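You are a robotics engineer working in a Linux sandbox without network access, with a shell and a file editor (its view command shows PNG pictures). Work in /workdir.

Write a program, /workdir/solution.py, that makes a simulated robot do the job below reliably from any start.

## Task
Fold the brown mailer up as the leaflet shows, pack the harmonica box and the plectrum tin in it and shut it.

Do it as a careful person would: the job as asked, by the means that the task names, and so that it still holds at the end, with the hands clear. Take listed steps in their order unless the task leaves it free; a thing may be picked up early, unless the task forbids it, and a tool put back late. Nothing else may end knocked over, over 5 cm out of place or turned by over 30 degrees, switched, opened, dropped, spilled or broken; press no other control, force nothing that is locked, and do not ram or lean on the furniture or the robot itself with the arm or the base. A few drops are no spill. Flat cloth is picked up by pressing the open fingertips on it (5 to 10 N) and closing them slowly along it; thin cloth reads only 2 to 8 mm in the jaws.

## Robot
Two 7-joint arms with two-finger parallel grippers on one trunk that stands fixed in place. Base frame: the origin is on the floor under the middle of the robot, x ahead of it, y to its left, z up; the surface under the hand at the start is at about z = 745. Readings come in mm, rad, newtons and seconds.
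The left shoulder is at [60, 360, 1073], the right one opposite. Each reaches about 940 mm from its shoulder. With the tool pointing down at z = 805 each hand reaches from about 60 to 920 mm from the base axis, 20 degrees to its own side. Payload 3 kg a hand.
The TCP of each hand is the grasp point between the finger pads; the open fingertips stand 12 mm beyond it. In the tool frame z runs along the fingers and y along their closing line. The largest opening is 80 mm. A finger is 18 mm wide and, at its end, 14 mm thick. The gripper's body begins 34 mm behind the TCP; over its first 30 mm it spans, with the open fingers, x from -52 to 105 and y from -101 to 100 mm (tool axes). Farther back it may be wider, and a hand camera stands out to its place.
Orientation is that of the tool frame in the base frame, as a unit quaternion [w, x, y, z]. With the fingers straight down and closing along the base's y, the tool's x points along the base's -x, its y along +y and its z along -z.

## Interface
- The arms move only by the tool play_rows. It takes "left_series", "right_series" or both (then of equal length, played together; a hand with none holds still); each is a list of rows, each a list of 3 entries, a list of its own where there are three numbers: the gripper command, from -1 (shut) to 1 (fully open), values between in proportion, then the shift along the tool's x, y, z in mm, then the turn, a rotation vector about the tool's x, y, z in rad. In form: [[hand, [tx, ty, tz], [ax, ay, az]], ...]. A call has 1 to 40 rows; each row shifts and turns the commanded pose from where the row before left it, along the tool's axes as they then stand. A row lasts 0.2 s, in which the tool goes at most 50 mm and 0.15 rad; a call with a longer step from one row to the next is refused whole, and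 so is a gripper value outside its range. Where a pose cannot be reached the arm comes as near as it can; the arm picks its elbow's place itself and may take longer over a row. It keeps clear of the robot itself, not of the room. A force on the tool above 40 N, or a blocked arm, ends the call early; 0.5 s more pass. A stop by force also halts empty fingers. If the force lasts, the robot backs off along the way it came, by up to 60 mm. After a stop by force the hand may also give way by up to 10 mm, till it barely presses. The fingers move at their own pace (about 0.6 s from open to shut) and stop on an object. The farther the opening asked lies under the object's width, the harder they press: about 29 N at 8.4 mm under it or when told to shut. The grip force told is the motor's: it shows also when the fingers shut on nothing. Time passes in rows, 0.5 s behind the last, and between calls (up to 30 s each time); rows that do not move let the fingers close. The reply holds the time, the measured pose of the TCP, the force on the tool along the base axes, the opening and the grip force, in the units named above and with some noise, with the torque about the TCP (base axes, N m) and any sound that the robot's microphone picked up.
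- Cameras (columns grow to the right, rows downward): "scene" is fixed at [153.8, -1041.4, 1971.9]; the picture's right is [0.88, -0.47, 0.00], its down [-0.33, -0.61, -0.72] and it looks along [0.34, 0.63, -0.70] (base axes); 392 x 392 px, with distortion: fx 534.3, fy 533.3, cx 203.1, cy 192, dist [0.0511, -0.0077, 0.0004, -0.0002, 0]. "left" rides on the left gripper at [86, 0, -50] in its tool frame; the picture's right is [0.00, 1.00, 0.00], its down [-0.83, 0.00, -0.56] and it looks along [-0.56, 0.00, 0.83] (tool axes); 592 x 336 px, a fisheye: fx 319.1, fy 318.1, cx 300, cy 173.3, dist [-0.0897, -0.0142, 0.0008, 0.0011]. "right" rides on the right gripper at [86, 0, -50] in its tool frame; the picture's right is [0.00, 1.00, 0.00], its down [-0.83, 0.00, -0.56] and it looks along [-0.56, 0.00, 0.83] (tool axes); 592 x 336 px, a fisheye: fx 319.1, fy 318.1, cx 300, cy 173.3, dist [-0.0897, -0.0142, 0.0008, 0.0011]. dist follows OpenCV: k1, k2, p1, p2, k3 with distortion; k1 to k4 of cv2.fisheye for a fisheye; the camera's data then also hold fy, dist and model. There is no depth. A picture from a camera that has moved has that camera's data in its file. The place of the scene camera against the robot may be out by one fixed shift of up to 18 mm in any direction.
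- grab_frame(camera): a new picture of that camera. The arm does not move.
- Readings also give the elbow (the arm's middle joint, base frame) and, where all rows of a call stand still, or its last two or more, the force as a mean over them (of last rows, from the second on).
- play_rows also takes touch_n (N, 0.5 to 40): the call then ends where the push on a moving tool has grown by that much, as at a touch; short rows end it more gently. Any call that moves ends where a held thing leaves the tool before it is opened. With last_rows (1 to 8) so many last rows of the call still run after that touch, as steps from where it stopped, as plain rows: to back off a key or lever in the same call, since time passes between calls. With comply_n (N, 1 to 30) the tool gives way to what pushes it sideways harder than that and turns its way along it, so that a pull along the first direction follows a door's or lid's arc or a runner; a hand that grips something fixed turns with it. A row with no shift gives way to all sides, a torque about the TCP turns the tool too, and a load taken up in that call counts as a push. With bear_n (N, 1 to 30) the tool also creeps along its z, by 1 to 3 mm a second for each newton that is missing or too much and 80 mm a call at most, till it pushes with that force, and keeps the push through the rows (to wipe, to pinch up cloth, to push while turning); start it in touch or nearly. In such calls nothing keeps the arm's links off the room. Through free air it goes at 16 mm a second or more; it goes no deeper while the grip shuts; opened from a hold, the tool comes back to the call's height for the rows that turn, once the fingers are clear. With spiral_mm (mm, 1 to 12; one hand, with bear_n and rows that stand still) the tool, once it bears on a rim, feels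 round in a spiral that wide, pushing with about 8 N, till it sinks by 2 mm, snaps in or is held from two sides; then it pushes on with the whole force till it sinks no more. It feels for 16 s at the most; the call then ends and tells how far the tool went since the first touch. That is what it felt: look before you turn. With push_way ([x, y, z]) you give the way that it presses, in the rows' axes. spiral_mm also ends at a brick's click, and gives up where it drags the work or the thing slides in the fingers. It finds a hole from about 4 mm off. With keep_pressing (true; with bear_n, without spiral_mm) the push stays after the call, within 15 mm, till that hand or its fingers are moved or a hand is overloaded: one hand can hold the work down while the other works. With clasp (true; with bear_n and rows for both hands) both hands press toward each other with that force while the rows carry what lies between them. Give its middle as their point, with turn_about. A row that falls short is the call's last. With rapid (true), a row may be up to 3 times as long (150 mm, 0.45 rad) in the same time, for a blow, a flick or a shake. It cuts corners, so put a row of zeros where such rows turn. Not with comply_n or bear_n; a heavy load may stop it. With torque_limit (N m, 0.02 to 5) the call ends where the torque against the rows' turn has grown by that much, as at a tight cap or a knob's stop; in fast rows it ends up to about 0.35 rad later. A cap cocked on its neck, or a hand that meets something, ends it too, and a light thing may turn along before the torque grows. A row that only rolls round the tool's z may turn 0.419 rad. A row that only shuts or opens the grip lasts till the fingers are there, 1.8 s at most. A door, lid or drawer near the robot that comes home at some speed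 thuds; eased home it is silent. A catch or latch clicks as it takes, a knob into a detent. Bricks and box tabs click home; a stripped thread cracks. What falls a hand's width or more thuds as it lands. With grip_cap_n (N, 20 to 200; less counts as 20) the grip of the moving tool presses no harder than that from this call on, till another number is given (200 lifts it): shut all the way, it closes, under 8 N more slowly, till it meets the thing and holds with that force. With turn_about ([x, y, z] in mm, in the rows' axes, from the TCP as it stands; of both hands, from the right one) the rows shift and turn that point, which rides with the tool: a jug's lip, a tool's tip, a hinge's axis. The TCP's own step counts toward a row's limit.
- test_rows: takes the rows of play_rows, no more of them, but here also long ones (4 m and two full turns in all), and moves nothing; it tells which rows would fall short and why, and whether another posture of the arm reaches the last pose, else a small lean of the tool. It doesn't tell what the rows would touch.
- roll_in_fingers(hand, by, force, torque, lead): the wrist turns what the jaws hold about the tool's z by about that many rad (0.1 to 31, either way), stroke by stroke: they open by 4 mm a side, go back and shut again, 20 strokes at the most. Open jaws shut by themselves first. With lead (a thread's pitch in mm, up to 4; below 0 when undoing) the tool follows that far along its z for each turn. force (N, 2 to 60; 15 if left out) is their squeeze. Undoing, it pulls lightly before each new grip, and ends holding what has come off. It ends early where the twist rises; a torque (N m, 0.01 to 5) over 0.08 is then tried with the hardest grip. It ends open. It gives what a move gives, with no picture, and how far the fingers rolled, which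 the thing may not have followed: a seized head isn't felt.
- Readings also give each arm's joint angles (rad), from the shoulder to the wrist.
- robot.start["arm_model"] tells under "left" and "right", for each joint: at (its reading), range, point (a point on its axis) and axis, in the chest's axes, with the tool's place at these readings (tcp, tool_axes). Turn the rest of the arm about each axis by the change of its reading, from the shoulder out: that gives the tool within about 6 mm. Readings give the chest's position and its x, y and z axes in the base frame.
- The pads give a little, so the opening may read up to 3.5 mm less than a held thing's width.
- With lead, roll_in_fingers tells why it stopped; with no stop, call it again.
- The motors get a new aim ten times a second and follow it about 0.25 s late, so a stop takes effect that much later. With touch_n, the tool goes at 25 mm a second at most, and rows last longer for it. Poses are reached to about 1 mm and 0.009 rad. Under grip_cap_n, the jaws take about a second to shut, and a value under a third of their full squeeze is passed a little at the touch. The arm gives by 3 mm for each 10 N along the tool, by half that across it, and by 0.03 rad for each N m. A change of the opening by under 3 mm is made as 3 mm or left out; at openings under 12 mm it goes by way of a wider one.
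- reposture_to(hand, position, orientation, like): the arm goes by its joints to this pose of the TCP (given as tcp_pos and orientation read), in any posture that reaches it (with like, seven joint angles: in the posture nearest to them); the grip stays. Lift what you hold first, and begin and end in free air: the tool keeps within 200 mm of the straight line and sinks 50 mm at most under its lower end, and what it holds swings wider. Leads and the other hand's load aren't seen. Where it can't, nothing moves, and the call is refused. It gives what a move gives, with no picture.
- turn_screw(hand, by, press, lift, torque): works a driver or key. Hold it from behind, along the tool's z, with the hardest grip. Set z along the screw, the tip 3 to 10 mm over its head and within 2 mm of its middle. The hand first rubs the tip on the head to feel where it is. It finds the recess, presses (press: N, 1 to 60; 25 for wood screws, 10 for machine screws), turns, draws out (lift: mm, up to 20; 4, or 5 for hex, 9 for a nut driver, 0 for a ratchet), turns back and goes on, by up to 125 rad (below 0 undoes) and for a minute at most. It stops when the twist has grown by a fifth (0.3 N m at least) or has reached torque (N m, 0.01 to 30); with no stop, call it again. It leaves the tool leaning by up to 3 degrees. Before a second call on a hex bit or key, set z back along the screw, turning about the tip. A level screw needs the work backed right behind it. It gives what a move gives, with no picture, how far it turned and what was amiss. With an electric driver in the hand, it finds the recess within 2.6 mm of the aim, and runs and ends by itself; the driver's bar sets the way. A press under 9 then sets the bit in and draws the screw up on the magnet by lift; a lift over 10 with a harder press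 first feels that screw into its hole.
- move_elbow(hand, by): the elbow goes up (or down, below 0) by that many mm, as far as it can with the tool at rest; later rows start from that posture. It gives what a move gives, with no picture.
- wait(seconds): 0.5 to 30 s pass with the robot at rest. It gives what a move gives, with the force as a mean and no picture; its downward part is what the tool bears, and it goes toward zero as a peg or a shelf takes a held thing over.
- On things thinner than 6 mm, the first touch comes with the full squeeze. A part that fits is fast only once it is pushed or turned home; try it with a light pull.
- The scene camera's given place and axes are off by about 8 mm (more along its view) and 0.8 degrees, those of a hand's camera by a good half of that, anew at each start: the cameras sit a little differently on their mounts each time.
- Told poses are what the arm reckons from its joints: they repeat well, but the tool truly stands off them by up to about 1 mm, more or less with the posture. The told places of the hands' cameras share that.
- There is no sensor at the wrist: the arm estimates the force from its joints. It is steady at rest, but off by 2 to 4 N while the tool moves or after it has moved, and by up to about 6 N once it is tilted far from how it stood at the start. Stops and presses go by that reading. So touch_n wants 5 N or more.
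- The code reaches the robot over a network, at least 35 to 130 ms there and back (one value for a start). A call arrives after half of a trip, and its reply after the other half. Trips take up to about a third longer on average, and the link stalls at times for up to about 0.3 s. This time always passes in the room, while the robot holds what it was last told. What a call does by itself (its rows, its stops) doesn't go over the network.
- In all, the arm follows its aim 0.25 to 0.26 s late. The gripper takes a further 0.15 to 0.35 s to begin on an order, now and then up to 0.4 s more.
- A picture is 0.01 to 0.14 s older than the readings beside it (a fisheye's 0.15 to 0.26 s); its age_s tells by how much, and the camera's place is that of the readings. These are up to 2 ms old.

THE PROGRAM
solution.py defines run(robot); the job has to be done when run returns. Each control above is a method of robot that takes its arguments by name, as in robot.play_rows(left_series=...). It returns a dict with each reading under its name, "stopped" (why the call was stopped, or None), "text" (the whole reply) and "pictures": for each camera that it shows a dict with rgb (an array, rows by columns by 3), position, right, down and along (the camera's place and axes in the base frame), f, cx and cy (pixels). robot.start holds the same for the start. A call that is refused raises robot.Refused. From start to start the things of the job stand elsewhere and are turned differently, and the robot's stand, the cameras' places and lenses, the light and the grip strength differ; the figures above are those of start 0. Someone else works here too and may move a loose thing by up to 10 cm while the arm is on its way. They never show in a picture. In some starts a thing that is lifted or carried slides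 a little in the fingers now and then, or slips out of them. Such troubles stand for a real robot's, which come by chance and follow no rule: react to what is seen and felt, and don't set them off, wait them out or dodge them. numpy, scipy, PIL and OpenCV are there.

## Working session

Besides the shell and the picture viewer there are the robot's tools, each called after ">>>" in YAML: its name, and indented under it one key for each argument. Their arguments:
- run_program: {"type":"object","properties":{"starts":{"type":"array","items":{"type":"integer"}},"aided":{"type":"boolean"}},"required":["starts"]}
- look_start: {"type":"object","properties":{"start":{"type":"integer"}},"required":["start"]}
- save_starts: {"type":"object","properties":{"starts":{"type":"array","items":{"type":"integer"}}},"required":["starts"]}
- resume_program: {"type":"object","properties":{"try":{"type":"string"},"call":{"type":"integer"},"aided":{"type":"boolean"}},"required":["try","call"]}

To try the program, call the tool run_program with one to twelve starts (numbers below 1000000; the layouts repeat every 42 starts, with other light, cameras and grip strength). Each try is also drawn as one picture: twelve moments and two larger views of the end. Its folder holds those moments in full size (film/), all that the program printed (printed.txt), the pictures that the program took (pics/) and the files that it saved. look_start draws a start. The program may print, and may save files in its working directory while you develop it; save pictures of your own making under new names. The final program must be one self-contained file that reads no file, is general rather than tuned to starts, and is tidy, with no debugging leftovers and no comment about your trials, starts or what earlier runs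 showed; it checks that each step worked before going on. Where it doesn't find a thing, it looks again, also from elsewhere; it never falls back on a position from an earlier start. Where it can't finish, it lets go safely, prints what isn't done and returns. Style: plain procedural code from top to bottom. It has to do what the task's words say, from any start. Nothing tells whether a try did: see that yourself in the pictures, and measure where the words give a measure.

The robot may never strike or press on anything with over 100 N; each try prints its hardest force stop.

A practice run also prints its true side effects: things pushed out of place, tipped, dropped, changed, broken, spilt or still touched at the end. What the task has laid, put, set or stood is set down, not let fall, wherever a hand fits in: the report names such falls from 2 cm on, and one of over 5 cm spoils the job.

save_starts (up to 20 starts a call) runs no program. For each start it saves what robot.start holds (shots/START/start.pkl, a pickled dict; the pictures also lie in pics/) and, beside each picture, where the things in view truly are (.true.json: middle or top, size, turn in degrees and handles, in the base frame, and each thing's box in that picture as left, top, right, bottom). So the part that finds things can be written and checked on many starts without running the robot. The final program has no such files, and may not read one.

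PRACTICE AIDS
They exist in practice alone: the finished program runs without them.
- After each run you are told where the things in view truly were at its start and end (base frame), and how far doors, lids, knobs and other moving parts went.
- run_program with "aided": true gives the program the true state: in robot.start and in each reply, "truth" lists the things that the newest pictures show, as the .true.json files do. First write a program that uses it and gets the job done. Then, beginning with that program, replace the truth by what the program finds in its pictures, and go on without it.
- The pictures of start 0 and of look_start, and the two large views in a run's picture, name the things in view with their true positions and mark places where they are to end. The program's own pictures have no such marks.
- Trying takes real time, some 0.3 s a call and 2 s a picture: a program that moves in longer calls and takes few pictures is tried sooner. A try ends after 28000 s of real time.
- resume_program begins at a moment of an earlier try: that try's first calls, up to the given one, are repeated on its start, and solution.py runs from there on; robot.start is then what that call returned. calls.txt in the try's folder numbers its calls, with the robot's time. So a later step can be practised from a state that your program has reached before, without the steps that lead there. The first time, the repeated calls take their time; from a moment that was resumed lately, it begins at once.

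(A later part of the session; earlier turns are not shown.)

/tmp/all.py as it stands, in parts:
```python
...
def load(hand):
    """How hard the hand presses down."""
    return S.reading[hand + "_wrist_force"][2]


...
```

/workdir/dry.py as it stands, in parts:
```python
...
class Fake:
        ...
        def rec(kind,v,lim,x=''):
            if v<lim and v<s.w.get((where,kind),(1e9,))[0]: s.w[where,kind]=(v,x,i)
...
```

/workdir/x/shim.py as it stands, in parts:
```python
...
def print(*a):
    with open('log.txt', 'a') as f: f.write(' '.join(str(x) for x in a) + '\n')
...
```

```bash
cd /workdir; tail -40 runs/066_start455/log.txt | cut -c1-220; echo; tail -25 runs/066_start458/log.txt | cut -c1-220
```

```text
   158 (17, 7, 0)   z 21.5 Fz 13 w 9.4 gf 9 o 90 t 80 i 101 tab 81.9,1.9 B 90
   159 (12.5, 7, 9) z 20.6 Fz 20 w 11.4 gf 14 o 90 t 86 i 94 tab 82.0,1.2 B 90
   160 (12.5, 7, 0) z 20.4 Fz 20 w 9.6 gf 10 o 90 t 86 i 94 tab 82.0,1.3 B 90
   163 flat         z 25.8 Fz -0 w 21.6 gf 0 o 90 t 88 i 91 tab 80.8,1.1 B 90
165 377s latch_inner_wall |l F-2,-2,6 w2.9 > rt=88 ri=91
      seen ok 0.00 -3.4,-1.2,0.1 
170 386s   leave_card- M3,0,0 y0 t0
171 389s let_go_of_front- M3,0,0 y0 t0
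      seen ok 0.00 -2.2,-0.8,-0.4 
177 402s hold_upright_front- |r w2.9
182 411s raise_side_wall- |r w2.9 > lfe=89 lo=84 lt=6 li=6 M3,1,1 y0 t0
187 419s roll_inner_wall- |l F6,-4,2 w21.8 |r w2.9 > lo=89 lt=96 li=65
   189 flat         z 26.0 Fz 0 w 33.9 gf 1 o 89 t 96 i 56 tab 51.7,8.2 B 90
   !! call 193 ['heard: click, click']
   193 (17, 7, 0)   z 22.0 Fz 8 w 9.4 gf 9 o 90 t 81 i 100 tab 81.9,1.9 B 90
   194 (12.5, 7, 9) z 20.5 Fz 20 w 11.2 gf 14 o 90 t 87 i 93 tab 82.1,1.1 B 90
   195 (12.5, 7, 0) z 20.3 Fz 20 w 9.6 gf 10 o 90 t 88 i 93 tab 82.1,1.1 B 90
   198 flat         z 26.1 Fz -2 w 21.8 gf 0 o 90 t 90 i 90 tab 80.8,0.9 B 90
200 450s latch_inner_wall- |r w2.9 > lt=90 li=90
      seen ok 0.00 0.7,-0.9,-0.6 
#### step 4 fold_lid_flaps from call 202
209 471s fold_wing- |r w2.9 > lw=94
      seen ok 0.00 1.0,-1.2,-0.8 
214 481s   leave_card
215 484s let_go_of_front
      seen ok 0.00 -1.5,-1.7,-0.5 
221 499s hold_upright_front |l w2.9 M3,0,1 y0 t0
228 518s fold_wing |l w2.9 > rw=131 M3,0,1 y0 t0
      seen ok 0.00 -2.8,-2.1,-0.5 
233 527s   leave_card- > rw=93 M3,2,0 y0 t0
234 530s let_go_of_front- M3,2,0 y0 t0
      seen ok 0.00 -2.2,-0.9,-1.2 L -1/-0; rw 85/93
242 548s   hold_top |l F-3,0,19 e0,2,6 M3,1,1 y1 t0
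249 566s   leave_card > T=38 M10,45,57 y1 t90
250 568s fold_tuck M10,45,57 y1 t90
      seen LOST 0.37 -10.5,11.5,-1.2 tip 0/90
      seen LOST 0.36 -10.5,11.5,-1.2 tip 0/90
      seen LOST 0.40 -10.5,11.5,-1.2 tip 0/90
256 576s FAILED the mailer does not look as it should M10,45,57 y1 t90
look:1015 < fold:1036 < fold_lid_flaps:1541 < run:1699

   145 flat         z 25.2 Fz 0 w 21.4 gf 0 o 90 t 88 i 92 tab 80.8,1.1 B 91
147 335s latch_inner_wall |l F-4,2,4 e0,0,3 w2.9 > rt=88 ri=92
      seen ok 0.00 -1.5,-1.0,-0.2 
152 345s   leave_card-
153 348s let_go_of_front-
      seen ok 0.00 -1.0,-1.6,0.1 
159 361s hold_upright_front- |r w2.9
164 371s raise_side_wall- |r w2.9 > lfe=89 lo=85 lt=6 li=6
169 380s roll_inner_wall- |l w21.4 |r w2.9 > lo=89 lt=95 li=67
   171 flat         z 25.7 Fz -1 w 34.6 gf 1 o 89 t 96 i 54 tab 49.3,9.7 B 90
   !! call 175 ['heard: click, click']
   175 (17, 7, 0)   z 22.4 Fz 14 w 9.4 gf 13 o 90 t 81 i 100 tab 81.9,1.9 B 90
   176 (12.5, 7, 9) z 21.0 Fz 19 w 11.2 gf 18 o 90 t 84 i 96 tab 82.0,1.4 B 90
   177 (12.5, 7, 0) z 20.7 Fz 20 w 9.4 gf 13 o 90 t 85 i 96 tab 82.0,1.5 B 90
   180 flat         z 25.8 Fz -2 w 22.5 gf 0 o 90 t 89 i 91 tab 80.8,1.0 B 90
182 410s latch_inner_wall- |r w2.9 > lt=89 li=91
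      seen ok 0.01 0.4,-3.3,0.2 
#### step 4 fold_lid_flaps from call 184
191 433s fold_wing- |r w2.9 > lw=95 M-1,3,1 y0 t0
      seen ok 0.00 1.8,-2.7,0.4 
196 442s   leave_card M-2,3,0 y0 t0
197 445s let_go_of_front M-2,3,0 y0 t0
      seen ok 0.00 0.4,-1.5,0.6 lw 87/95
203 460s FAILED the front wall is not in the holder's jaws M86,-19,0 y1 t0
close_on_front:1196 < hold_upright_front:1215 < fold_lid_flaps:1538 < run:1699
```

```bash
cd /workdir; cat rc; ./rc 066_start458 196 204; echo; ./rc 066_start455 234 252; ls runs/066_start458 runs/066_start458/film; sed -n 195,206p runs/066_start458/calls.txt | cut -c1-200
```

```text
#!/usr/bin/env python3
"""rc RUN_startS from to [ref call]: per-move record in the mailer frame of the reference call"""
import sys,pickle,glob,numpy as np
from scipy.spatial.transform import Rotation as Rot
np.set_printoptions(suppress=True,precision=1,linewidth=220)
d=glob.glob('/workdir/runs/*%s'%sys.argv[1])[-1]; rec=pickle.load(open(d+'/rec.pkl','rb')); a,b=map(int,sys.argv[2:4]); J='j' in sys.argv
SH={'front wall':'F','back wall':'B','lid':'L','tuck flap':'T'}
for s in ('left','right'):
    for n,c in (('front ear','fe'),('back ear','be'),('lid wing','w'),('outer wall','o'),('wall top','t'),('inner wall','i')): SH[s+' '+n]=s[0]+c
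m=[e for e in rec if e['call']<=a][-1]['T']['brown mailer']; Q=Rot.from_euler('z',m['yaw'],degrees=True).as_matrix(); O=np.array([*m['centre'][:2],745]); old={}
print('frame',O,m['yaw'])
for e in rec:
    ang={SH[k]:v['now'] for k,v in e['T'].items() if k in SH}
    if a<=e['call']<=b:
        r=e['r']; s='%d %.0fs'%(e['call'],r['time_s'])
        for h in ('left','right'):
            R=Rot.from_quat(np.roll(r[h+'_orientation'],-1)).as_matrix(); tip=Q.T@(np.array(r[h+'_tcp_pos'])+12*R[:,2]-O); F=Q.T@r[h+'_wrist_force']
            s+=' %s(%d,%d,%d)w%.0f'%(h[0],*np.round(tip),r[h+'_grip_width'])+(' F%d,%d,%d'%tuple(np.round(F)) if np.linalg.norm(F)>6 else '')
            if J: s+=str(np.array(r[h+'_joint angles']))
        m=e['T']['brown mailer']; c=Q.T@(np.array(m['centre'])-O)
        s+=' M%d,%d,%d y%d t%d '%(*np.round(c),m['yaw'],m['tilt'])+' '.join('%s=%.0f'%(k,v) for k,v in ang.items() if abs(v-old.get(k,0))>2)
        print(s)
    if e['call']>=a: old.update({k:v for k,v in ang.items() if abs(v-old.get(k,0))>2})
frame [480.  55. 745.] -89.0
196 442s l(-188,-34,250)w80 r(69,-56,93)w0 M0,0,1 y-89 t0 li=91 lt=89 lbe=90 lo=90 ri=92 rbe=90 rt=88 lw=95 ro=90 lfe=90 rfe=90 F=90 B=90
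197 445s l(-188,-34,250)w80 r(262,0,169)w0 M0,0,1 y-89 t0 
198 448s l(-188,-33,250)w80 r(192,-31,249)w80 M0,0,1 y-89 t0 
202 458s l(-24,-58,28)w36 r(192,-31,249)w80 M87,-20,1 y-87 t0 
203 460s l(-24,-58,28)w0 r(192,-31,249)w80 M87,-20,1 y-87 t0 

frame [482.  52. 745.] -91.0
234 530s l(-263,0,170)w0 r(187,-31,250)w80 M0,0,1 y-91 t0 lfe=90 F=90 lo=90 lt=90 li=90 rfe=90 lbe=90 ri=92 rbe=90 rt=88 B=90 ro=90 rw=93 lw=93
235 533s l(-193,-30,250)w80 r(187,-34,250)w80 M0,0,1 y-91 t0 
239 543s l(-86,-9,82)w60 r(187,-33,250)w80 M0,0,1 y-91 t0 
240 545s l(-86,-9,73)w60 r(187,-34,250)w80 M1,0,1 y-91 t0 
241 547s l(-87,-8,73)w60 F-3,1,12 r(187,-34,250)w80 M1,0,2 y-91 t0 
242 548s l(-86,-7,72)w60 F-3,0,19 r(187,-34,250)w80 M1,0,2 y-91 t0 
243 552s l(-86,-9,66)w60 r(-2,51,198)w60 M4,0,1 y-92 t0 
244 555s l(-87,-9,66)w60 r(-1,51,198)w3 M4,-2,2 y-92 t0 
245 558s l(-87,-9,66)w60 r(1,165,55)w3 M6,-12,57 y-91 t83 T=77 L=5
246 560s l(-87,-9,66)w60 r(1,151,151)w3 M6,-8,41 y-91 t44 T=42 L=2
247 562s l(-87,-9,66)w60 r(1,151,151)w24 M8,-7,41 y-91 t46 T=38
248 564s l(-87,-9,66)w60 r(1,151,211)w24 M8,44,58 y-91 t90 
249 566s l(-87,-9,66)w60 r(1,151,211)w0 M8,44,58 y-91 t90 
250 568s l(-86,-9,66)w60 r(168,56,250)w0 M8,44,58 y-91 t90 
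251 569s l(-86,-9,66)w60 r(187,-34,249)w80 M8,44,58 y-91 t90 
runs/066_start458:
calls.txt
film
film.png
log.txt
pics
printed.txt
rec.pkl
solution.py
states.pkl
views.pkl

runs/066_start458/film:
00_0s.png
01_26s.png
02_50s.png
03_73s.png
04_98s.png
05_126s.png
06_161s.png
07_209s.png
08_266s.png
09_316s.png
10_391s.png
11_460s.png
195 439.7 s play_rows
196 442.1 s play_rows
197 445.4 s play_rows
198 448.0 s play_rows
199 448.0 s grab_frame
200 448.2 s grab_frame
201 453.0 s reposture_to
202 457.5 s play_rows
203 460.3 s play_rows
```

```bash
cd /workdir; for s in 423 434 448; do echo == $s; grep -n -B2 -A2 "stopped\|force" runs/066_start$s/log.txt | cut -c1-200; done; cat /tmp/h.py; python3 /tmp/h.py 066 | tail -60
```

```text
== 423
16-      push to [445.  60. -90.] (1, -1)
17-      blank [445.  61. -90.] -0.4,-0.4,0.1
18:   !! call 49 ['stopped in row 8 (left hand): the force on the tool passed its limit at 40 N ']
19-      push to [358. 100. -90.] (1, 1)
20-      blank [358. 100. -90.] -0.5,0.1,-0.1
== 434
7-12 21s   pick plec |r w50.3 M-37,31,0 y106 t0
8-13 24s   carry |r w50.3 M-37,31,0 y106 t0
9:   !! call 14 ['stopped in row 4 (right hand): the force on the tool changed by as much as was asked; the commanded pose now l']
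10-16 29s park plec M-37,31,0 y106 t0
11-      blank [530.  36.  16.] -1.3,-0.7,0.4
--
21-      push to [407.  -0. -90.] (1, 1)
22-      blank [407.  -1. -90.] 0.6,-0.1,0.0
23:   !! call 73 ['stopped in row 8 (left hand): the force on the tool passed its limit at 40 N ']
24-75 156s start_back_wall > B=23
25-      seen ok 0.02 0.7,-0.9,0.1 tip -1/0
== 448
14-37 77s   pick- harm |l w33.1 M-8,-54,1 y90 t0
15-38 79s   carry- |l w33.1 M-8,-54,1 y90 t0
16:   !! call 39 ['stopped in row 4 (left hand): the force on the tool changed by as much as was asked; the commanded pose now li']
17-41 84s park- harm M-8,-54,1 y90 t0
18-      blank [547.   1.  -0.] 0.9,0.9,-0.1
--
46-      seen ok 0.00 -0.9,0.9,-0.4 B 91/91; lfe 85/78; rfe 85/77
47-157 377s raise_side_wall |l F0,3,7 w2.9 > rfe=89 ro=86 rt=9 ri=6
48:   !! call 162 ['stopped in row 3 (right hand): the held thing left the tool; the commanded pose is now the measured one']
49-165 390s roll_inner_wall |l F-5,-1,8 e0,1,3 w2.9 > ro=89 rt=74 ri=95
50-   167 flat         z 26.1 Fz 1 w 33.8 gf 1 o 88 t 77 i 74 tab 51.3,11.5 B 89
--
92-      item plec -1.1,-2.2,-0.3 true [743.0, -263.0, 754.0] 0
93-      item plec 1.0,0.5,-0.3 true [743.0, -263.0, 754.0] 0
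94:   !! call 290 ['stopped in row 1 (right hand): the force on the tool passed its limit at 40 N ']
95-291 666s pick plec |l F-1,1,20 e0,2,6 |r w50.8
96-292 671s carry |l F-1,1,20 e0,2,6 |r w50.4
import sys,pickle,glob,numpy as np
from scipy.spatial.transform import Rotation as Rot
for d in sorted(sum([glob.glob('/workdir/runs/%s*'%a) for a in sys.argv[1:]],[])):
    try: rec=pickle.load(open(d+'/rec.pkl','rb'))
    except: continue
    for h,sg in (('left',-1),('right',1)):
        seg=[]; out=[]
        for e in rec:
            r=e['r']; R=Rot.from_quat(np.roll(r[h+'_orientation'],-1)).as_matrix(); m=e['T']['brown mailer']
            Q=Rot.from_euler('z',m['yaw'],degrees=True).as_matrix(); O=np.array([*m['centre'][:2],745])
            p=Q.T@(np.array(r[h+'_tcp_pos'])+R@[-8.8,0,12]-O); z=Q.T@R[:,2]
            if abs(z[2]+0.34)<0.08 and sg*z[0]<-0.8 and p[2]<72 and abs(p[1])<40:
                seg.append((r['time_s'],sg*p[0],p[2],r[h+'_wrist_force'][2],e['T'][h+' wall top']['now'],m['tilt']))
            elif seg: out.append(seg); seg=[]
        if seg: out.append(seg)
        for seg in out:
            s=np.array(seg); k=min(2,len(s)-1)
            print(d[-12:],h[0],'%3.0fs'%(s[-1,0]-s[0,0]),'X %.1f %.1f>%.1f z %.1f>%.1f F %.0f>%.0f t %.0f>%.0f tiltmax %.0f'%(s[0,1],s[k,1],s[-1,1],s[k,2],s[-1,2],s[k,3],s[-1,3],s[0,4],s[-1,4],s[:,5].max()))
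066_start423 l  24s X 87.6 89.2>89.2 z 64.2>64.2 F 19>16 t 89>89 tiltmax 0
066_start423 l  31s X 87.5 88.8>88.6 z 64.3>64.3 F 12>12 t 89>88 tiltmax 0
066_start423 r  25s X 87.0 86.2>85.8 z 66.1>66.1 F 18>17 t 88>88 tiltmax 0
066_start423 r  22s X 87.0 85.7>85.5 z 66.0>66.0 F 17>19 t 88>88 tiltmax 0
066_start431 l  24s X 89.6 89.5>89.4 z 63.8>63.8 F 16>16 t 89>89 tiltmax 0
066_start431 l  33s X 88.9 88.9>88.9 z 63.6>63.8 F 18>18 t 89>89 tiltmax 0
066_start431 r  24s X 86.1 86.6>86.2 z 65.8>65.8 F 19>19 t 88>88 tiltmax 0
066_start431 r  21s X 86.3 86.2>87.8 z 65.9>64.5 F 20>15 t 88>88 tiltmax 0
066_start434 l  24s X 86.1 86.0>87.8 z 66.3>64.6 F 18>13 t 88>88 tiltmax 0
066_start434 l  31s X 85.6 85.6>85.2 z 66.3>66.3 F 18>18 t 88>88 tiltmax 0
066_start434 r  27s X 89.1 89.2>88.1 z 63.7>63.8 F 20>20 t 88>88 tiltmax 0
066_start434 r  23s X 88.8 88.6>89.3 z 63.7>63.7 F 19>19 t 88>88 tiltmax 0
066_start439 l  24s X 86.9 86.7>86.7 z 66.3>66.3 F 17>18 t 89>89 tiltmax 0
066_start439 l  31s X 86.2 86.1>85.9 z 66.1>66.1 F 15>16 t 89>89 tiltmax 0
066_start439 r  24s X 87.1 86.8>88.1 z 65.9>64.4 F 16>11 t 88>88 tiltmax 0
066_start439 r  23s X 86.5 86.0>88.5 z 65.8>64.3 F 18>14 t 88>88 tiltmax 0
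066_start440 l  23s X 87.8 88.7>88.6 z 64.1>63.9 F 18>17 t 89>89 tiltmax 0
066_start440 l  33s X 87.0 88.3>89.2 z 63.9>63.9 F 20>18 t 89>89 tiltmax 0
066_start440 r  24s X 86.2 85.4>87.5 z 66.1>64.5 F 18>17 t 88>88 tiltmax 0
066_start440 r  23s X 85.8 88.1>88.0 z 64.6>64.6 F 11>8 t 88>88 tiltmax 0
066_start440 r  23s X 86.2 85.8>87.6 z 66.1>64.6 F 16>14 t 88>88 tiltmax 0
066_start442 l  24s X 88.4 88.6>88.4 z 64.2>64.2 F 15>15 t 89>89 tiltmax 0
066_start442 l  32s X 86.4 85.7>85.7 z 65.8>65.8 F 13>14 t 89>89 tiltmax 0
066_start442 r  22s X 88.2 88.5>88.4 z 64.3>64.3 F 10>11 t 88>88 tiltmax 0
066_start442 r  22s X 87.2 86.8>88.8 z 65.8>64.2 F 18>13 t 88>88 tiltmax 0
066_start448 l  26s X 88.4 87.8>88.9 z 63.7>63.8 F 18>25 t 88>88 tiltmax 0
066_start448 l  47s X 88.6 88.0>88.6 z 63.9>63.8 F 19>20 t 88>88 tiltmax 0
066_start448 r  25s X 86.4 86.7>88.2 z 66.0>64.3 F 22>16 t 88>88 tiltmax 0
066_start448 r  22s X 86.7 88.1>88.2 z 64.3>64.3 F 21>20 t 88>87 tiltmax 0
066_start455 l  17s X 90.2 90.4>97.8 z 64.0>58.0 F 19>-1 t 90>90 tiltmax 83
066_start456 l  26s X 89.3 89.0>88.6 z 64.0>64.1 F 15>17 t 89>89 tiltmax 0
066_start456 l  31s X 87.3 88.4>88.3 z 64.1>64.1 F 18>18 t 89>88 tiltmax 0
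066_start456 r  26s X 86.4 86.0>85.6 z 66.3>66.3 F 14>15 t 88>88 tiltmax 0
066_start456 r  20s X 87.1 87.0>89.1 z 66.1>64.1 F 14>10 t 88>88 tiltmax 0
066_start457 l  23s X 86.4 86.2>86.3 z 65.8>65.8 F 18>17 t 89>89 tiltmax 0
066_start457 l  31s X 86.1 86.1>85.9 z 65.6>65.6 F 17>17 t 89>89 tiltmax 0
066_start457 r  27s X 88.3 87.9>87.9 z 64.5>64.5 F 18>20 t 88>88 tiltmax 0
066_start457 r  23s X 89.0 88.1>88.2 z 64.4>64.4 F 21>21 t 88>88 tiltmax 0
066_start460 l  25s X 88.8 88.3>88.3 z 64.3>64.3 F 16>16 t 88>88 tiltmax 0
066_start460 l  32s X 89.0 88.7>88.7 z 64.5>64.5 F 16>14 t 88>88 tiltmax 0
066_start460 r  24s X 85.7 85.3>85.2 z 65.8>65.8 F 20>18 t 88>88 tiltmax 0
066_start460 r  21s X 86.0 85.8>86.0 z 65.9>65.9 F 20>19 t 88>88 tiltmax 0
```

```bash
cd /workdir; for d in runs/066_*; do echo $d $(grep -h "FAILED\|CRASH\|DONE\|Trouble\|LOST" $d/log.txt|cut -c1-160); grep -h '!!' $d/log.txt | grep -v "heard: click" | cut -c1-200; done
```

```text
runs/066_start423 DONE
   !! call 49 ['stopped in row 8 (left hand): the force on the tool passed its limit at 40 N ']
runs/066_start431 DONE
   !! call 14 ['stopped in row 4 (right hand): the force on the tool changed by as much as was asked; the commanded pose now l']
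runs/066_start434 DONE
   !! call 14 ['stopped in row 4 (right hand): the force on the tool changed by as much as was asked; the commanded pose now l']
   !! call 73 ['stopped in row 8 (left hand): the force on the tool passed its limit at 40 N ']
runs/066_start439 DONE
runs/066_start440 DONE
   !! call 254 ['stopped in row 18 (left hand): the held thing left the tool; the commanded pose is now the measured one']
runs/066_start442 DONE
   !! call 14 ['stopped in row 4 (left hand): the force on the tool changed by as much as was asked; the commanded pose now li']
runs/066_start448 DONE
   !! call 39 ['stopped in row 4 (left hand): the force on the tool changed by as much as was asked; the commanded pose now li']
   !! call 162 ['stopped in row 3 (right hand): the held thing left the tool; the commanded pose is now the measured one']
   !! call 290 ['stopped in row 1 (right hand): the force on the tool passed its limit at 40 N ']
runs/066_start455 seen LOST 0.37 -10.5,11.5,-1.2 tip 0/90 seen LOST 0.36 -10.5,11.5,-1.2 tip 0/90 seen LOST 0.40 -10.5,11.5,-1.2 tip 0/90 256 576s FAILED the mailer does not look as it should M10,45,57 y1 t90
runs/066_start456 DONE
   !! call 116 ['stopped in row 3 (right hand): the held thing left the tool; the commanded pose is now the measured one']
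runs/066_start457 DONE
   !! call 14 ['stopped in row 2 (right hand): the held thing left the tool; the commanded pose is now the measured one']
   !! call 134 ['stopped in row 4 (right hand): the held thing left the tool; the commanded pose is now the measured one']
runs/066_start458 203 460s FAILED the front wall is not in the holder's jaws M86,-19,0 y1 t0
   !! call 14 ['stopped in row 4 (right hand): the force on the tool changed by as much as was asked; the commanded pose now l']
runs/066_start460 DONE
```

```bash
cd /workdir; cat runs/066_start423/printed.txt | head; ./rc 066_start423 46 53; echo; ./rc 066_start434 68 76; echo; ./rc 066_start448 286 293; sed -n 288,292p runs/066_start448/calls.txt
```

```text
frame [445.  61. 745.] -90.0
48 93s l(-158,74,6)w0 r(157,74,7)w0 M0,0,2 y-90 t0 
49 96s l(-158,74,0)w4 r(157,74,0)w0 M0,0,2 y-90 t0 
50 100s l(-197,-13,3)w0 r(117,-13,3)w0 M-39,-87,2 y-90 t0 
51 101s l(-197,-11,70)w0 r(118,-12,70)w0 M-39,-87,2 y-90 t0 

frame [405.   0. 745.] -90.0
68 142s l(-14,-13,10)w80 r(36,258,77)w80 M0,0,7 y-90 t4 L=4 B=5
69 144s l(-14,-12,4)w80 F-4,-4,14 r(36,258,77)w80 M0,0,1 y-90 t0 L=7 B=10
70 149s l(-14,-12,4)w80 F-4,-4,14 r(132,254,130)w80 M0,0,1 y-90 t0 B=24
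71 151s l(1,39,9)w80 r(132,254,130)w80 M0,0,2 y-90 t0 L=1
72 152s l(1,40,4)w80 r(132,254,130)w80 M0,0,1 y-90 t0 
73 154s l(0,119,4)w80 r(132,254,130)w80 M-1,71,2 y-90 t0 
74 155s l(1,124,4)w80 r(132,254,130)w80 M-1,75,2 y-90 t0 
75 156s l(-60,83,110)w80 r(132,254,130)w80 M-1,75,2 y-90 t0 
76 160s l(-189,43,249)w80 r(191,44,250)w80 M-1,75,2 y-90 t0 

frame [486.   0. 745.] -90.0
286 659s l(-85,-8,72)w60 F-1,2,18 r(265,258,131)w80 M0,0,1 y-90 t0 rw=94 L=-54 T=53 B=89 rbe=90 lfe=90 li=91 lt=88 lo=90 lw=93 lbe=90 ro=90 rt=88 ri=92 rfe=90 F=90
288 661s l(-85,-8,72)w60 F-1,2,17 r(262,257,36)w80 M0,0,1 y-90 t0 
289 663s l(-85,-8,72)w60 F-2,2,18 r(262,256,8)w80 M0,0,1 y-90 t0 
291 666s l(-85,-8,72)w60 F-1,1,20 r(261,257,8)w51 M1,0,1 y-90 t0 
292 671s l(-85,-8,72)w60 F-1,1,20 r(-1,0,95)w50 M1,0,1 y-90 t0 
293 673s l(-85,-8,72)w60 F-1,1,20 r(0,2,23)w50 M1,0,1 y-90 t0 
288 661.4 s play_rows
289 663.2 s play_rows
290 664.3 s play_rows
291 665.9 s play_rows
292 670.7 s play_rows
```

```bash
cd /workdir; cat > /tmp/mv.py <<'E'
import sys,pickle,glob,numpy as np
for d in sorted(sum([glob.glob('/workdir/runs/%s*'%a) for a in sys.argv[1:]],[])):
    try: rec=pickle.load(open(d+'/rec.pkl','rb'))
    except: continue
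    for name in ('brown mailer','plectrum tin','harmonica box'):
        last=None
        for e in rec:
            if name not in e['T']: continue
            t=e['T'][name]; c=np.array(t['centre'])
            hs=[np.array(e['r'][h+'_tcp_pos']) for h in ('left','right')]
            if last is not None:
                dd=np.linalg.norm(c[:2]-last[0][:2])
                low=min(h[2] for h in hs+last[2])-745
                near=min(min(np.linalg.norm(h-c),np.linalg.norm(h-last[0])) for h in hs+last[2])
                if dd>25 and (near>45 if name!='brown mailer' else low>25): print(d[-12:],name,e['call'],'%.0fs'%e['r']['time_s'],np.round(c-last[0]),'turn',t['yaw']-last[1],'near %.0f low %.0f'%(near,low))
            last=(c,t['yaw'],hs)
E
python3 /tmp/mv.py 057 058 059 06; cat dry.py
```

```text
057_start424 plectrum tin 10 15s [  5. -89.   0.] turn -2.0 near 47 low 47
057_start424 plectrum tin 268 583s [30.  0.  0.] turn -1.0 near 53 low 32
057_start426 brown mailer 194 453s [44.  6. 16.] turn 0.0 near 114 low 73
057_start426 plectrum tin 23 44s [ 78. -57.   0.] turn 2.0 near 76 low 18
057_start448 plectrum tin 259 586s [29.  0.  0.] turn 0.0 near 54 low 32
058_start420 plectrum tin 227 531s [29.  0.  0.] turn 1.0 near 53 low 31
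058_start422 plectrum tin 246 564s [29. -1.  0.] turn 1.0 near 54 low 32
058_start423 plectrum tin 88 184s [   6. -114.    0.] turn 68.0 near 301 low 14
058_start425 plectrum tin 220 500s [30. -2.  1.] turn 1.0 near 53 low 32
058_start426 plectrum tin 207 483s [29.  0.  0.] turn -1.0 near 54 low 32
058_start427 plectrum tin 259 575s [27.  0.  0.] turn 0.0 near 55 low 32
058_start428 plectrum tin 248 575s [30. -2.  0.] turn 0.0 near 53 low 31
058_start429 plectrum tin 211 504s [30. -3.  0.] turn 1.0 near 53 low 32
058_start431 plectrum tin 233 560s [29.  0.  1.] turn 0.0 near 53 low 32
059_start421 plectrum tin 215 486s [30.  0.  1.] turn 0.0 near 54 low 32
059_start430 plectrum tin 231 522s [29. -1.  0.] turn 0.0 near 53 low 32
059_start434 plectrum tin 250 575s [28. -1.  1.] turn 0.0 near 54 low 32
059_start435 plectrum tin 214 493s [31. -3. -1.] turn 0.0 near 52 low 32
059_start436 plectrum tin 213 487s [29. -3.  0.] turn 0.0 near 54 low 32
059_start437 plectrum tin 229 516s [29. -1.  0.] turn 2.0 near 53 low 34
059_start438 plectrum tin 238 550s [29. -1.  0.] turn 0.0 near 54 low 33
059_start459 plectrum tin 238 536s [31. -3.  0.] turn -1.0 near 52 low 32
062_start432 plectrum tin 239 572s [28.  0.  0.] turn 0.0 near 55 low 33
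062_start433 plectrum tin 261 587s [30. -1.  1.] turn -1.0 near 54 low 33
062_start439 plectrum tin 315 708s [28. -1.  1.] turn 0.0 near 54 low 32
062_start440 plectrum tin 224 535s [28. -1.  0.] turn 1.0 near 55 low 33
062_start441 plectrum tin 247 586s [29.  2.  1.] turn 1.0 near 53 low 33
062_start442 plectrum tin 31 64s [-12. -24.   0.] turn 26.0 near 178 low 12
062_start442 harmonica box 82 154s [ 3. 34.  0.] turn 9.0 near 299 low 12
062_start443 plectrum tin 215 527s [27.  1. -1.] turn 0.0 near 55 low 33
062_start444 brown mailer 280 633s [26.  0.  0.] turn 0.0 near 91 low 70
062_start444 plectrum tin 254 576s [29.  1.  0.] turn 0.0 near 54 low 34
062_start444 harmonica box 280 633s [25. -1.  0.] turn 0.0 near 77 low 70
062_start445 plectrum tin 222 557s [29. -1.  0.] turn 0.0 near 53 low 33
062_start446 plectrum tin 246 576s [28.  0.  0.] turn 1.0 near 54 low 33
062_start461 plectrum tin 235 556s [28. -1.  1.] turn 0.0 near 55 low 33
063_start423 plectrum tin 273 617s [29. -1.  1.] turn 0.0 near 54 low 33
063_start444 plectrum tin 255 574s [29.  1.  1.] turn 0.0 near 53 low 32
063_start445 plectrum tin 236 570s [29.  0.  0.] turn 0.0 near 53 low 31
063_start447 plectrum tin 250 560s [27.  0.  0.] turn 0.0 near 55 low 33
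063_start449 plectrum tin 265 602s [29.  2.  1.] turn 1.0 near 54 low 32
063_start450 plectrum tin 255 611s [30.  0.  0.] turn 0.0 near 53 low 32
063_start451 plectrum tin 265 605s [28. -1.  1.] turn 0.0 near 55 low 33
063_start452 plectrum tin 280 637s [29.  1.  0.] turn 0.0 near 54 low 32
063_start453 plectrum tin 234 552s [29.  0.  1.] turn 1.0 near 54 low 32
063_start454 plectrum tin 261 605s [29.  0.  1.] turn 0.0 near 54 low 33
063_start461 plectrum tin 240 564s [30.  1.  0.] turn 0.0 near 53 low 33
066_start423 plectrum tin 265 617s [28. -1.  0.] turn 0.0 near 55 low 32
066_start431 plectrum tin 288 667s [30.  1.  0.] turn 0.0 near 53 low 32
066_start434 plectrum tin 282 654s [30.  1.  0.] turn -1.0 near 54 low 33
066_start439 plectrum tin 264 603s [28. -1.  0.] turn 0.0 near 54 low 32
066_start440 plectrum tin 235 548s [27.  0.  0.] turn 0.0 near 56 low 32
066_start442 plectrum tin 242 566s [28.  1.  1.] turn 0.0 near 54 low 31
066_start448 plectrum tin 299 683s [29. -1.  1.] turn 0.0 near 53 low 33
066_start455 brown mailer 248 564s [51. -1. 17.] turn 0.0 near 110 low 70
066_start456 plectrum tin 244 558s [29.  1.  0.] turn 0.0 near 54 low 34
066_start457 plectrum tin 260 589s [29.  1.  1.] turn -1.0 near 54 low 32
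066_start458 brown mailer 202 458s [-18. -87.   0.] turn 2.0 near 74 low 40
066_start460 plectrum tin 241 552s [29.  0.  0.] turn 0.0 near 54 low 32
"""dry.py [layout ...] | place=x,y : kinematic dry run of the final program with stand-in vision"""
import sys,os,glob,traceback; sys.path.insert(0,'/workdir'); os.chdir('/tmp')
from kin import *
import geo
def segd(a,b,c,d):
    t=np.linspace(0,1,6)[:,None]; return np.linalg.norm((a+t*(b-a))[:,None]-(c+t*(d-c))[None],axis=-1).min()
class Fake:
    class Refused(Exception): pass
    def __init__(s):
        s.q={h:MD[h][0].copy() for h in MD}; s.P={h:fk(h,s.q[h])[:2] for h in MD}; s.g={h:80 for h in MD}; s.t=0; s.w={}; s.start=s.rep()
    def rep(s):
        r=dict(time_s=s.t,heard='click, click',stopped=None,text='')
        for h in MD:
            q=Rot.from_matrix(s.P[h][1]).as_quat(); r.update({h+'_tcp_pos':s.P[h][0],h+'_orientation':np.roll(q,1),h+'_wrist_force':[0,0,0],h+'_grip_width':max(3*(h!=ns['worker']() or not any(f.name=='leave_card' for f in traceback.extract_stack())) if hasattr(ns['S'],'side') else 3,s.g[h])})
        return r
    def reposture_to(s,hand,position,orientation,like):
        s.P[hand]=(A(position),Rot.from_quat(np.roll(orientation,-1)).as_matrix()); s.q[hand]=ik(hand,*s.P[hand],A(like))[0]; return s.rep()
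    def play_rows(s,**k):
        rows={h:k[h+'_series'] for h in MD if h+'_series' in k}; s.t+=.6
        st=[f for f in traceback.extract_stack()[:-2] if f.filename=='prog' and f.name not in ('move','play','move_hand')]; where='%s%s:%d'%(st[-1].name,'-'*(ns['S'].side<0),st[-1].lineno)
        def rec(kind,v,lim,x=''):
            if v<lim and v<s.w.get((where,kind),(1e9,))[0]: s.w[where,kind]=(v,x,i)
        for i in range(len(next(iter(rows.values())))):
            s.t+=.2
            for h in rows:
                g,d,a=rows[h][i]; assert np.linalg.norm(d)<=50 and np.linalg.norm(a)<=.15 and abs(g)<=1,where
                p,R=s.P[h]; s.P[h]=(p+R@A(d),R@Rot.from_rotvec(a).as_matrix()); s.g[h]=round(40*g+40)
                s.q[h],e=ik(h,*s.P[h],s.q[h],10); rg=MD[h][1]; m=np.minimum(s.q[h]-rg[:,0],rg[:,1]-s.q[h])
                rec(h[0]+'j',m.min(),.08,m.argmin()+1); rec('err',-e,-4,h[0])
            pts={h:fk(h,s.q[h])[2] for h in MD}
            rec('wrists',np.linalg.norm(pts['left'][5]-pts['right'][5]),250); rec('armz',min(pts[h][5][2] for h in MD)-745,130)
            if np.linalg.norm(s.P['left'][0]-s.P['right'][0])<260: rec('hands',geo.handgap(*[(*s.P[h],s.g[h]) for h in MD]),6)
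        return s.rep()
src=''.join(open(f).read() for f in sorted(glob.glob('/workdir/p/[0-9]_*.py'))); open('/tmp/all.py','w').write(src)
L=pickle.load(open('/workdir/layouts.pkl','rb'))
for arg in sys.argv[1:]:
    ns={}; exec(compile(src,'prog','exec'),ns); S=ns['S']; n,*opt=arg.split(','); n,*xy=n.split(':'); T=L[int(n)]; G=ns['GRID']
    g=lambda k:dict(x=T[k]['centre'][0],y=T[k]['centre'][1],yaw=T[k]['yaw'])
    edge,left=pickle.load(open('/workdir/tables.pkl','rb'))[int(n)]
    def survey():
        S.mailer=g('brown mailer'); S.items={k:g(k) for k in ns['SIZES']}; S.edge=edge; S.top=(G[...,0]>edge)&(G[...,1]<left)
        lf=T.get('leaflet'); lf=dict(x=lf['centre'][0],y=lf['centre'][1],yaw=lf['yaw']) if lf and 'centre' in lf else dict(x=edge+562,y=left-320,yaw=-90)
        S.clutter=ns['cover']([ns['placed'](lf,ns['rectangle'](-210,210,-97,97))])|S.top&(G[...,1]<left-765)
        S.place=dict(x=max(456,np.clip(480,edge+90,edge+170)),y=np.clip(0,left-380,left-300),yaw=-90); S.place.update(zip('xy',map(float,xy))); S.edge=min(edge,S.place['x']-90) if xy else edge; print('##',arg,edge,left,list(S.place.values()))
    def push(start,end,c,f=ns['push_blank']): f(start,end,c); S.mailer=dict(end); print('  push',np.round(list(end.values())),c)
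    def park(name,spot,f=ns['park']): print('  park',name,spot); f(name,spot)
    ns.update(push_blank=push,park=park,shoot=lambda h:None,update_items=lambda v:None,find_blank=lambda v,*a:S.mailer,track=lambda v,c:True,find_item=lambda n,v,z=0:dict(S.items[n]),has_item=lambda n:True,
              bear_down=lambda f:ns['move'](hold=ns['by'](ns['holder'](),(0,0,-7))) or True,look_inside=lambda n,c=[0]:(ns['move'](ns['at']((45,0,200),ns['aim'](0,-12),jaw=80)),c.append(0),(0,30*(len(c)>2),0))[-1])
    ns['STEPS']=((survey,''),(ns['lay_out'],'')) if opt else ((survey,''),)+ns['STEPS'][1:]
    rb=Fake(); ns['run'](rb); print('  %.0fs'%rb.t,'; '.join('%s %s%s=%.2f@%d'%(w,k,x,v,i) for (w,k),(v,x,i) in rb.w.items()))
```

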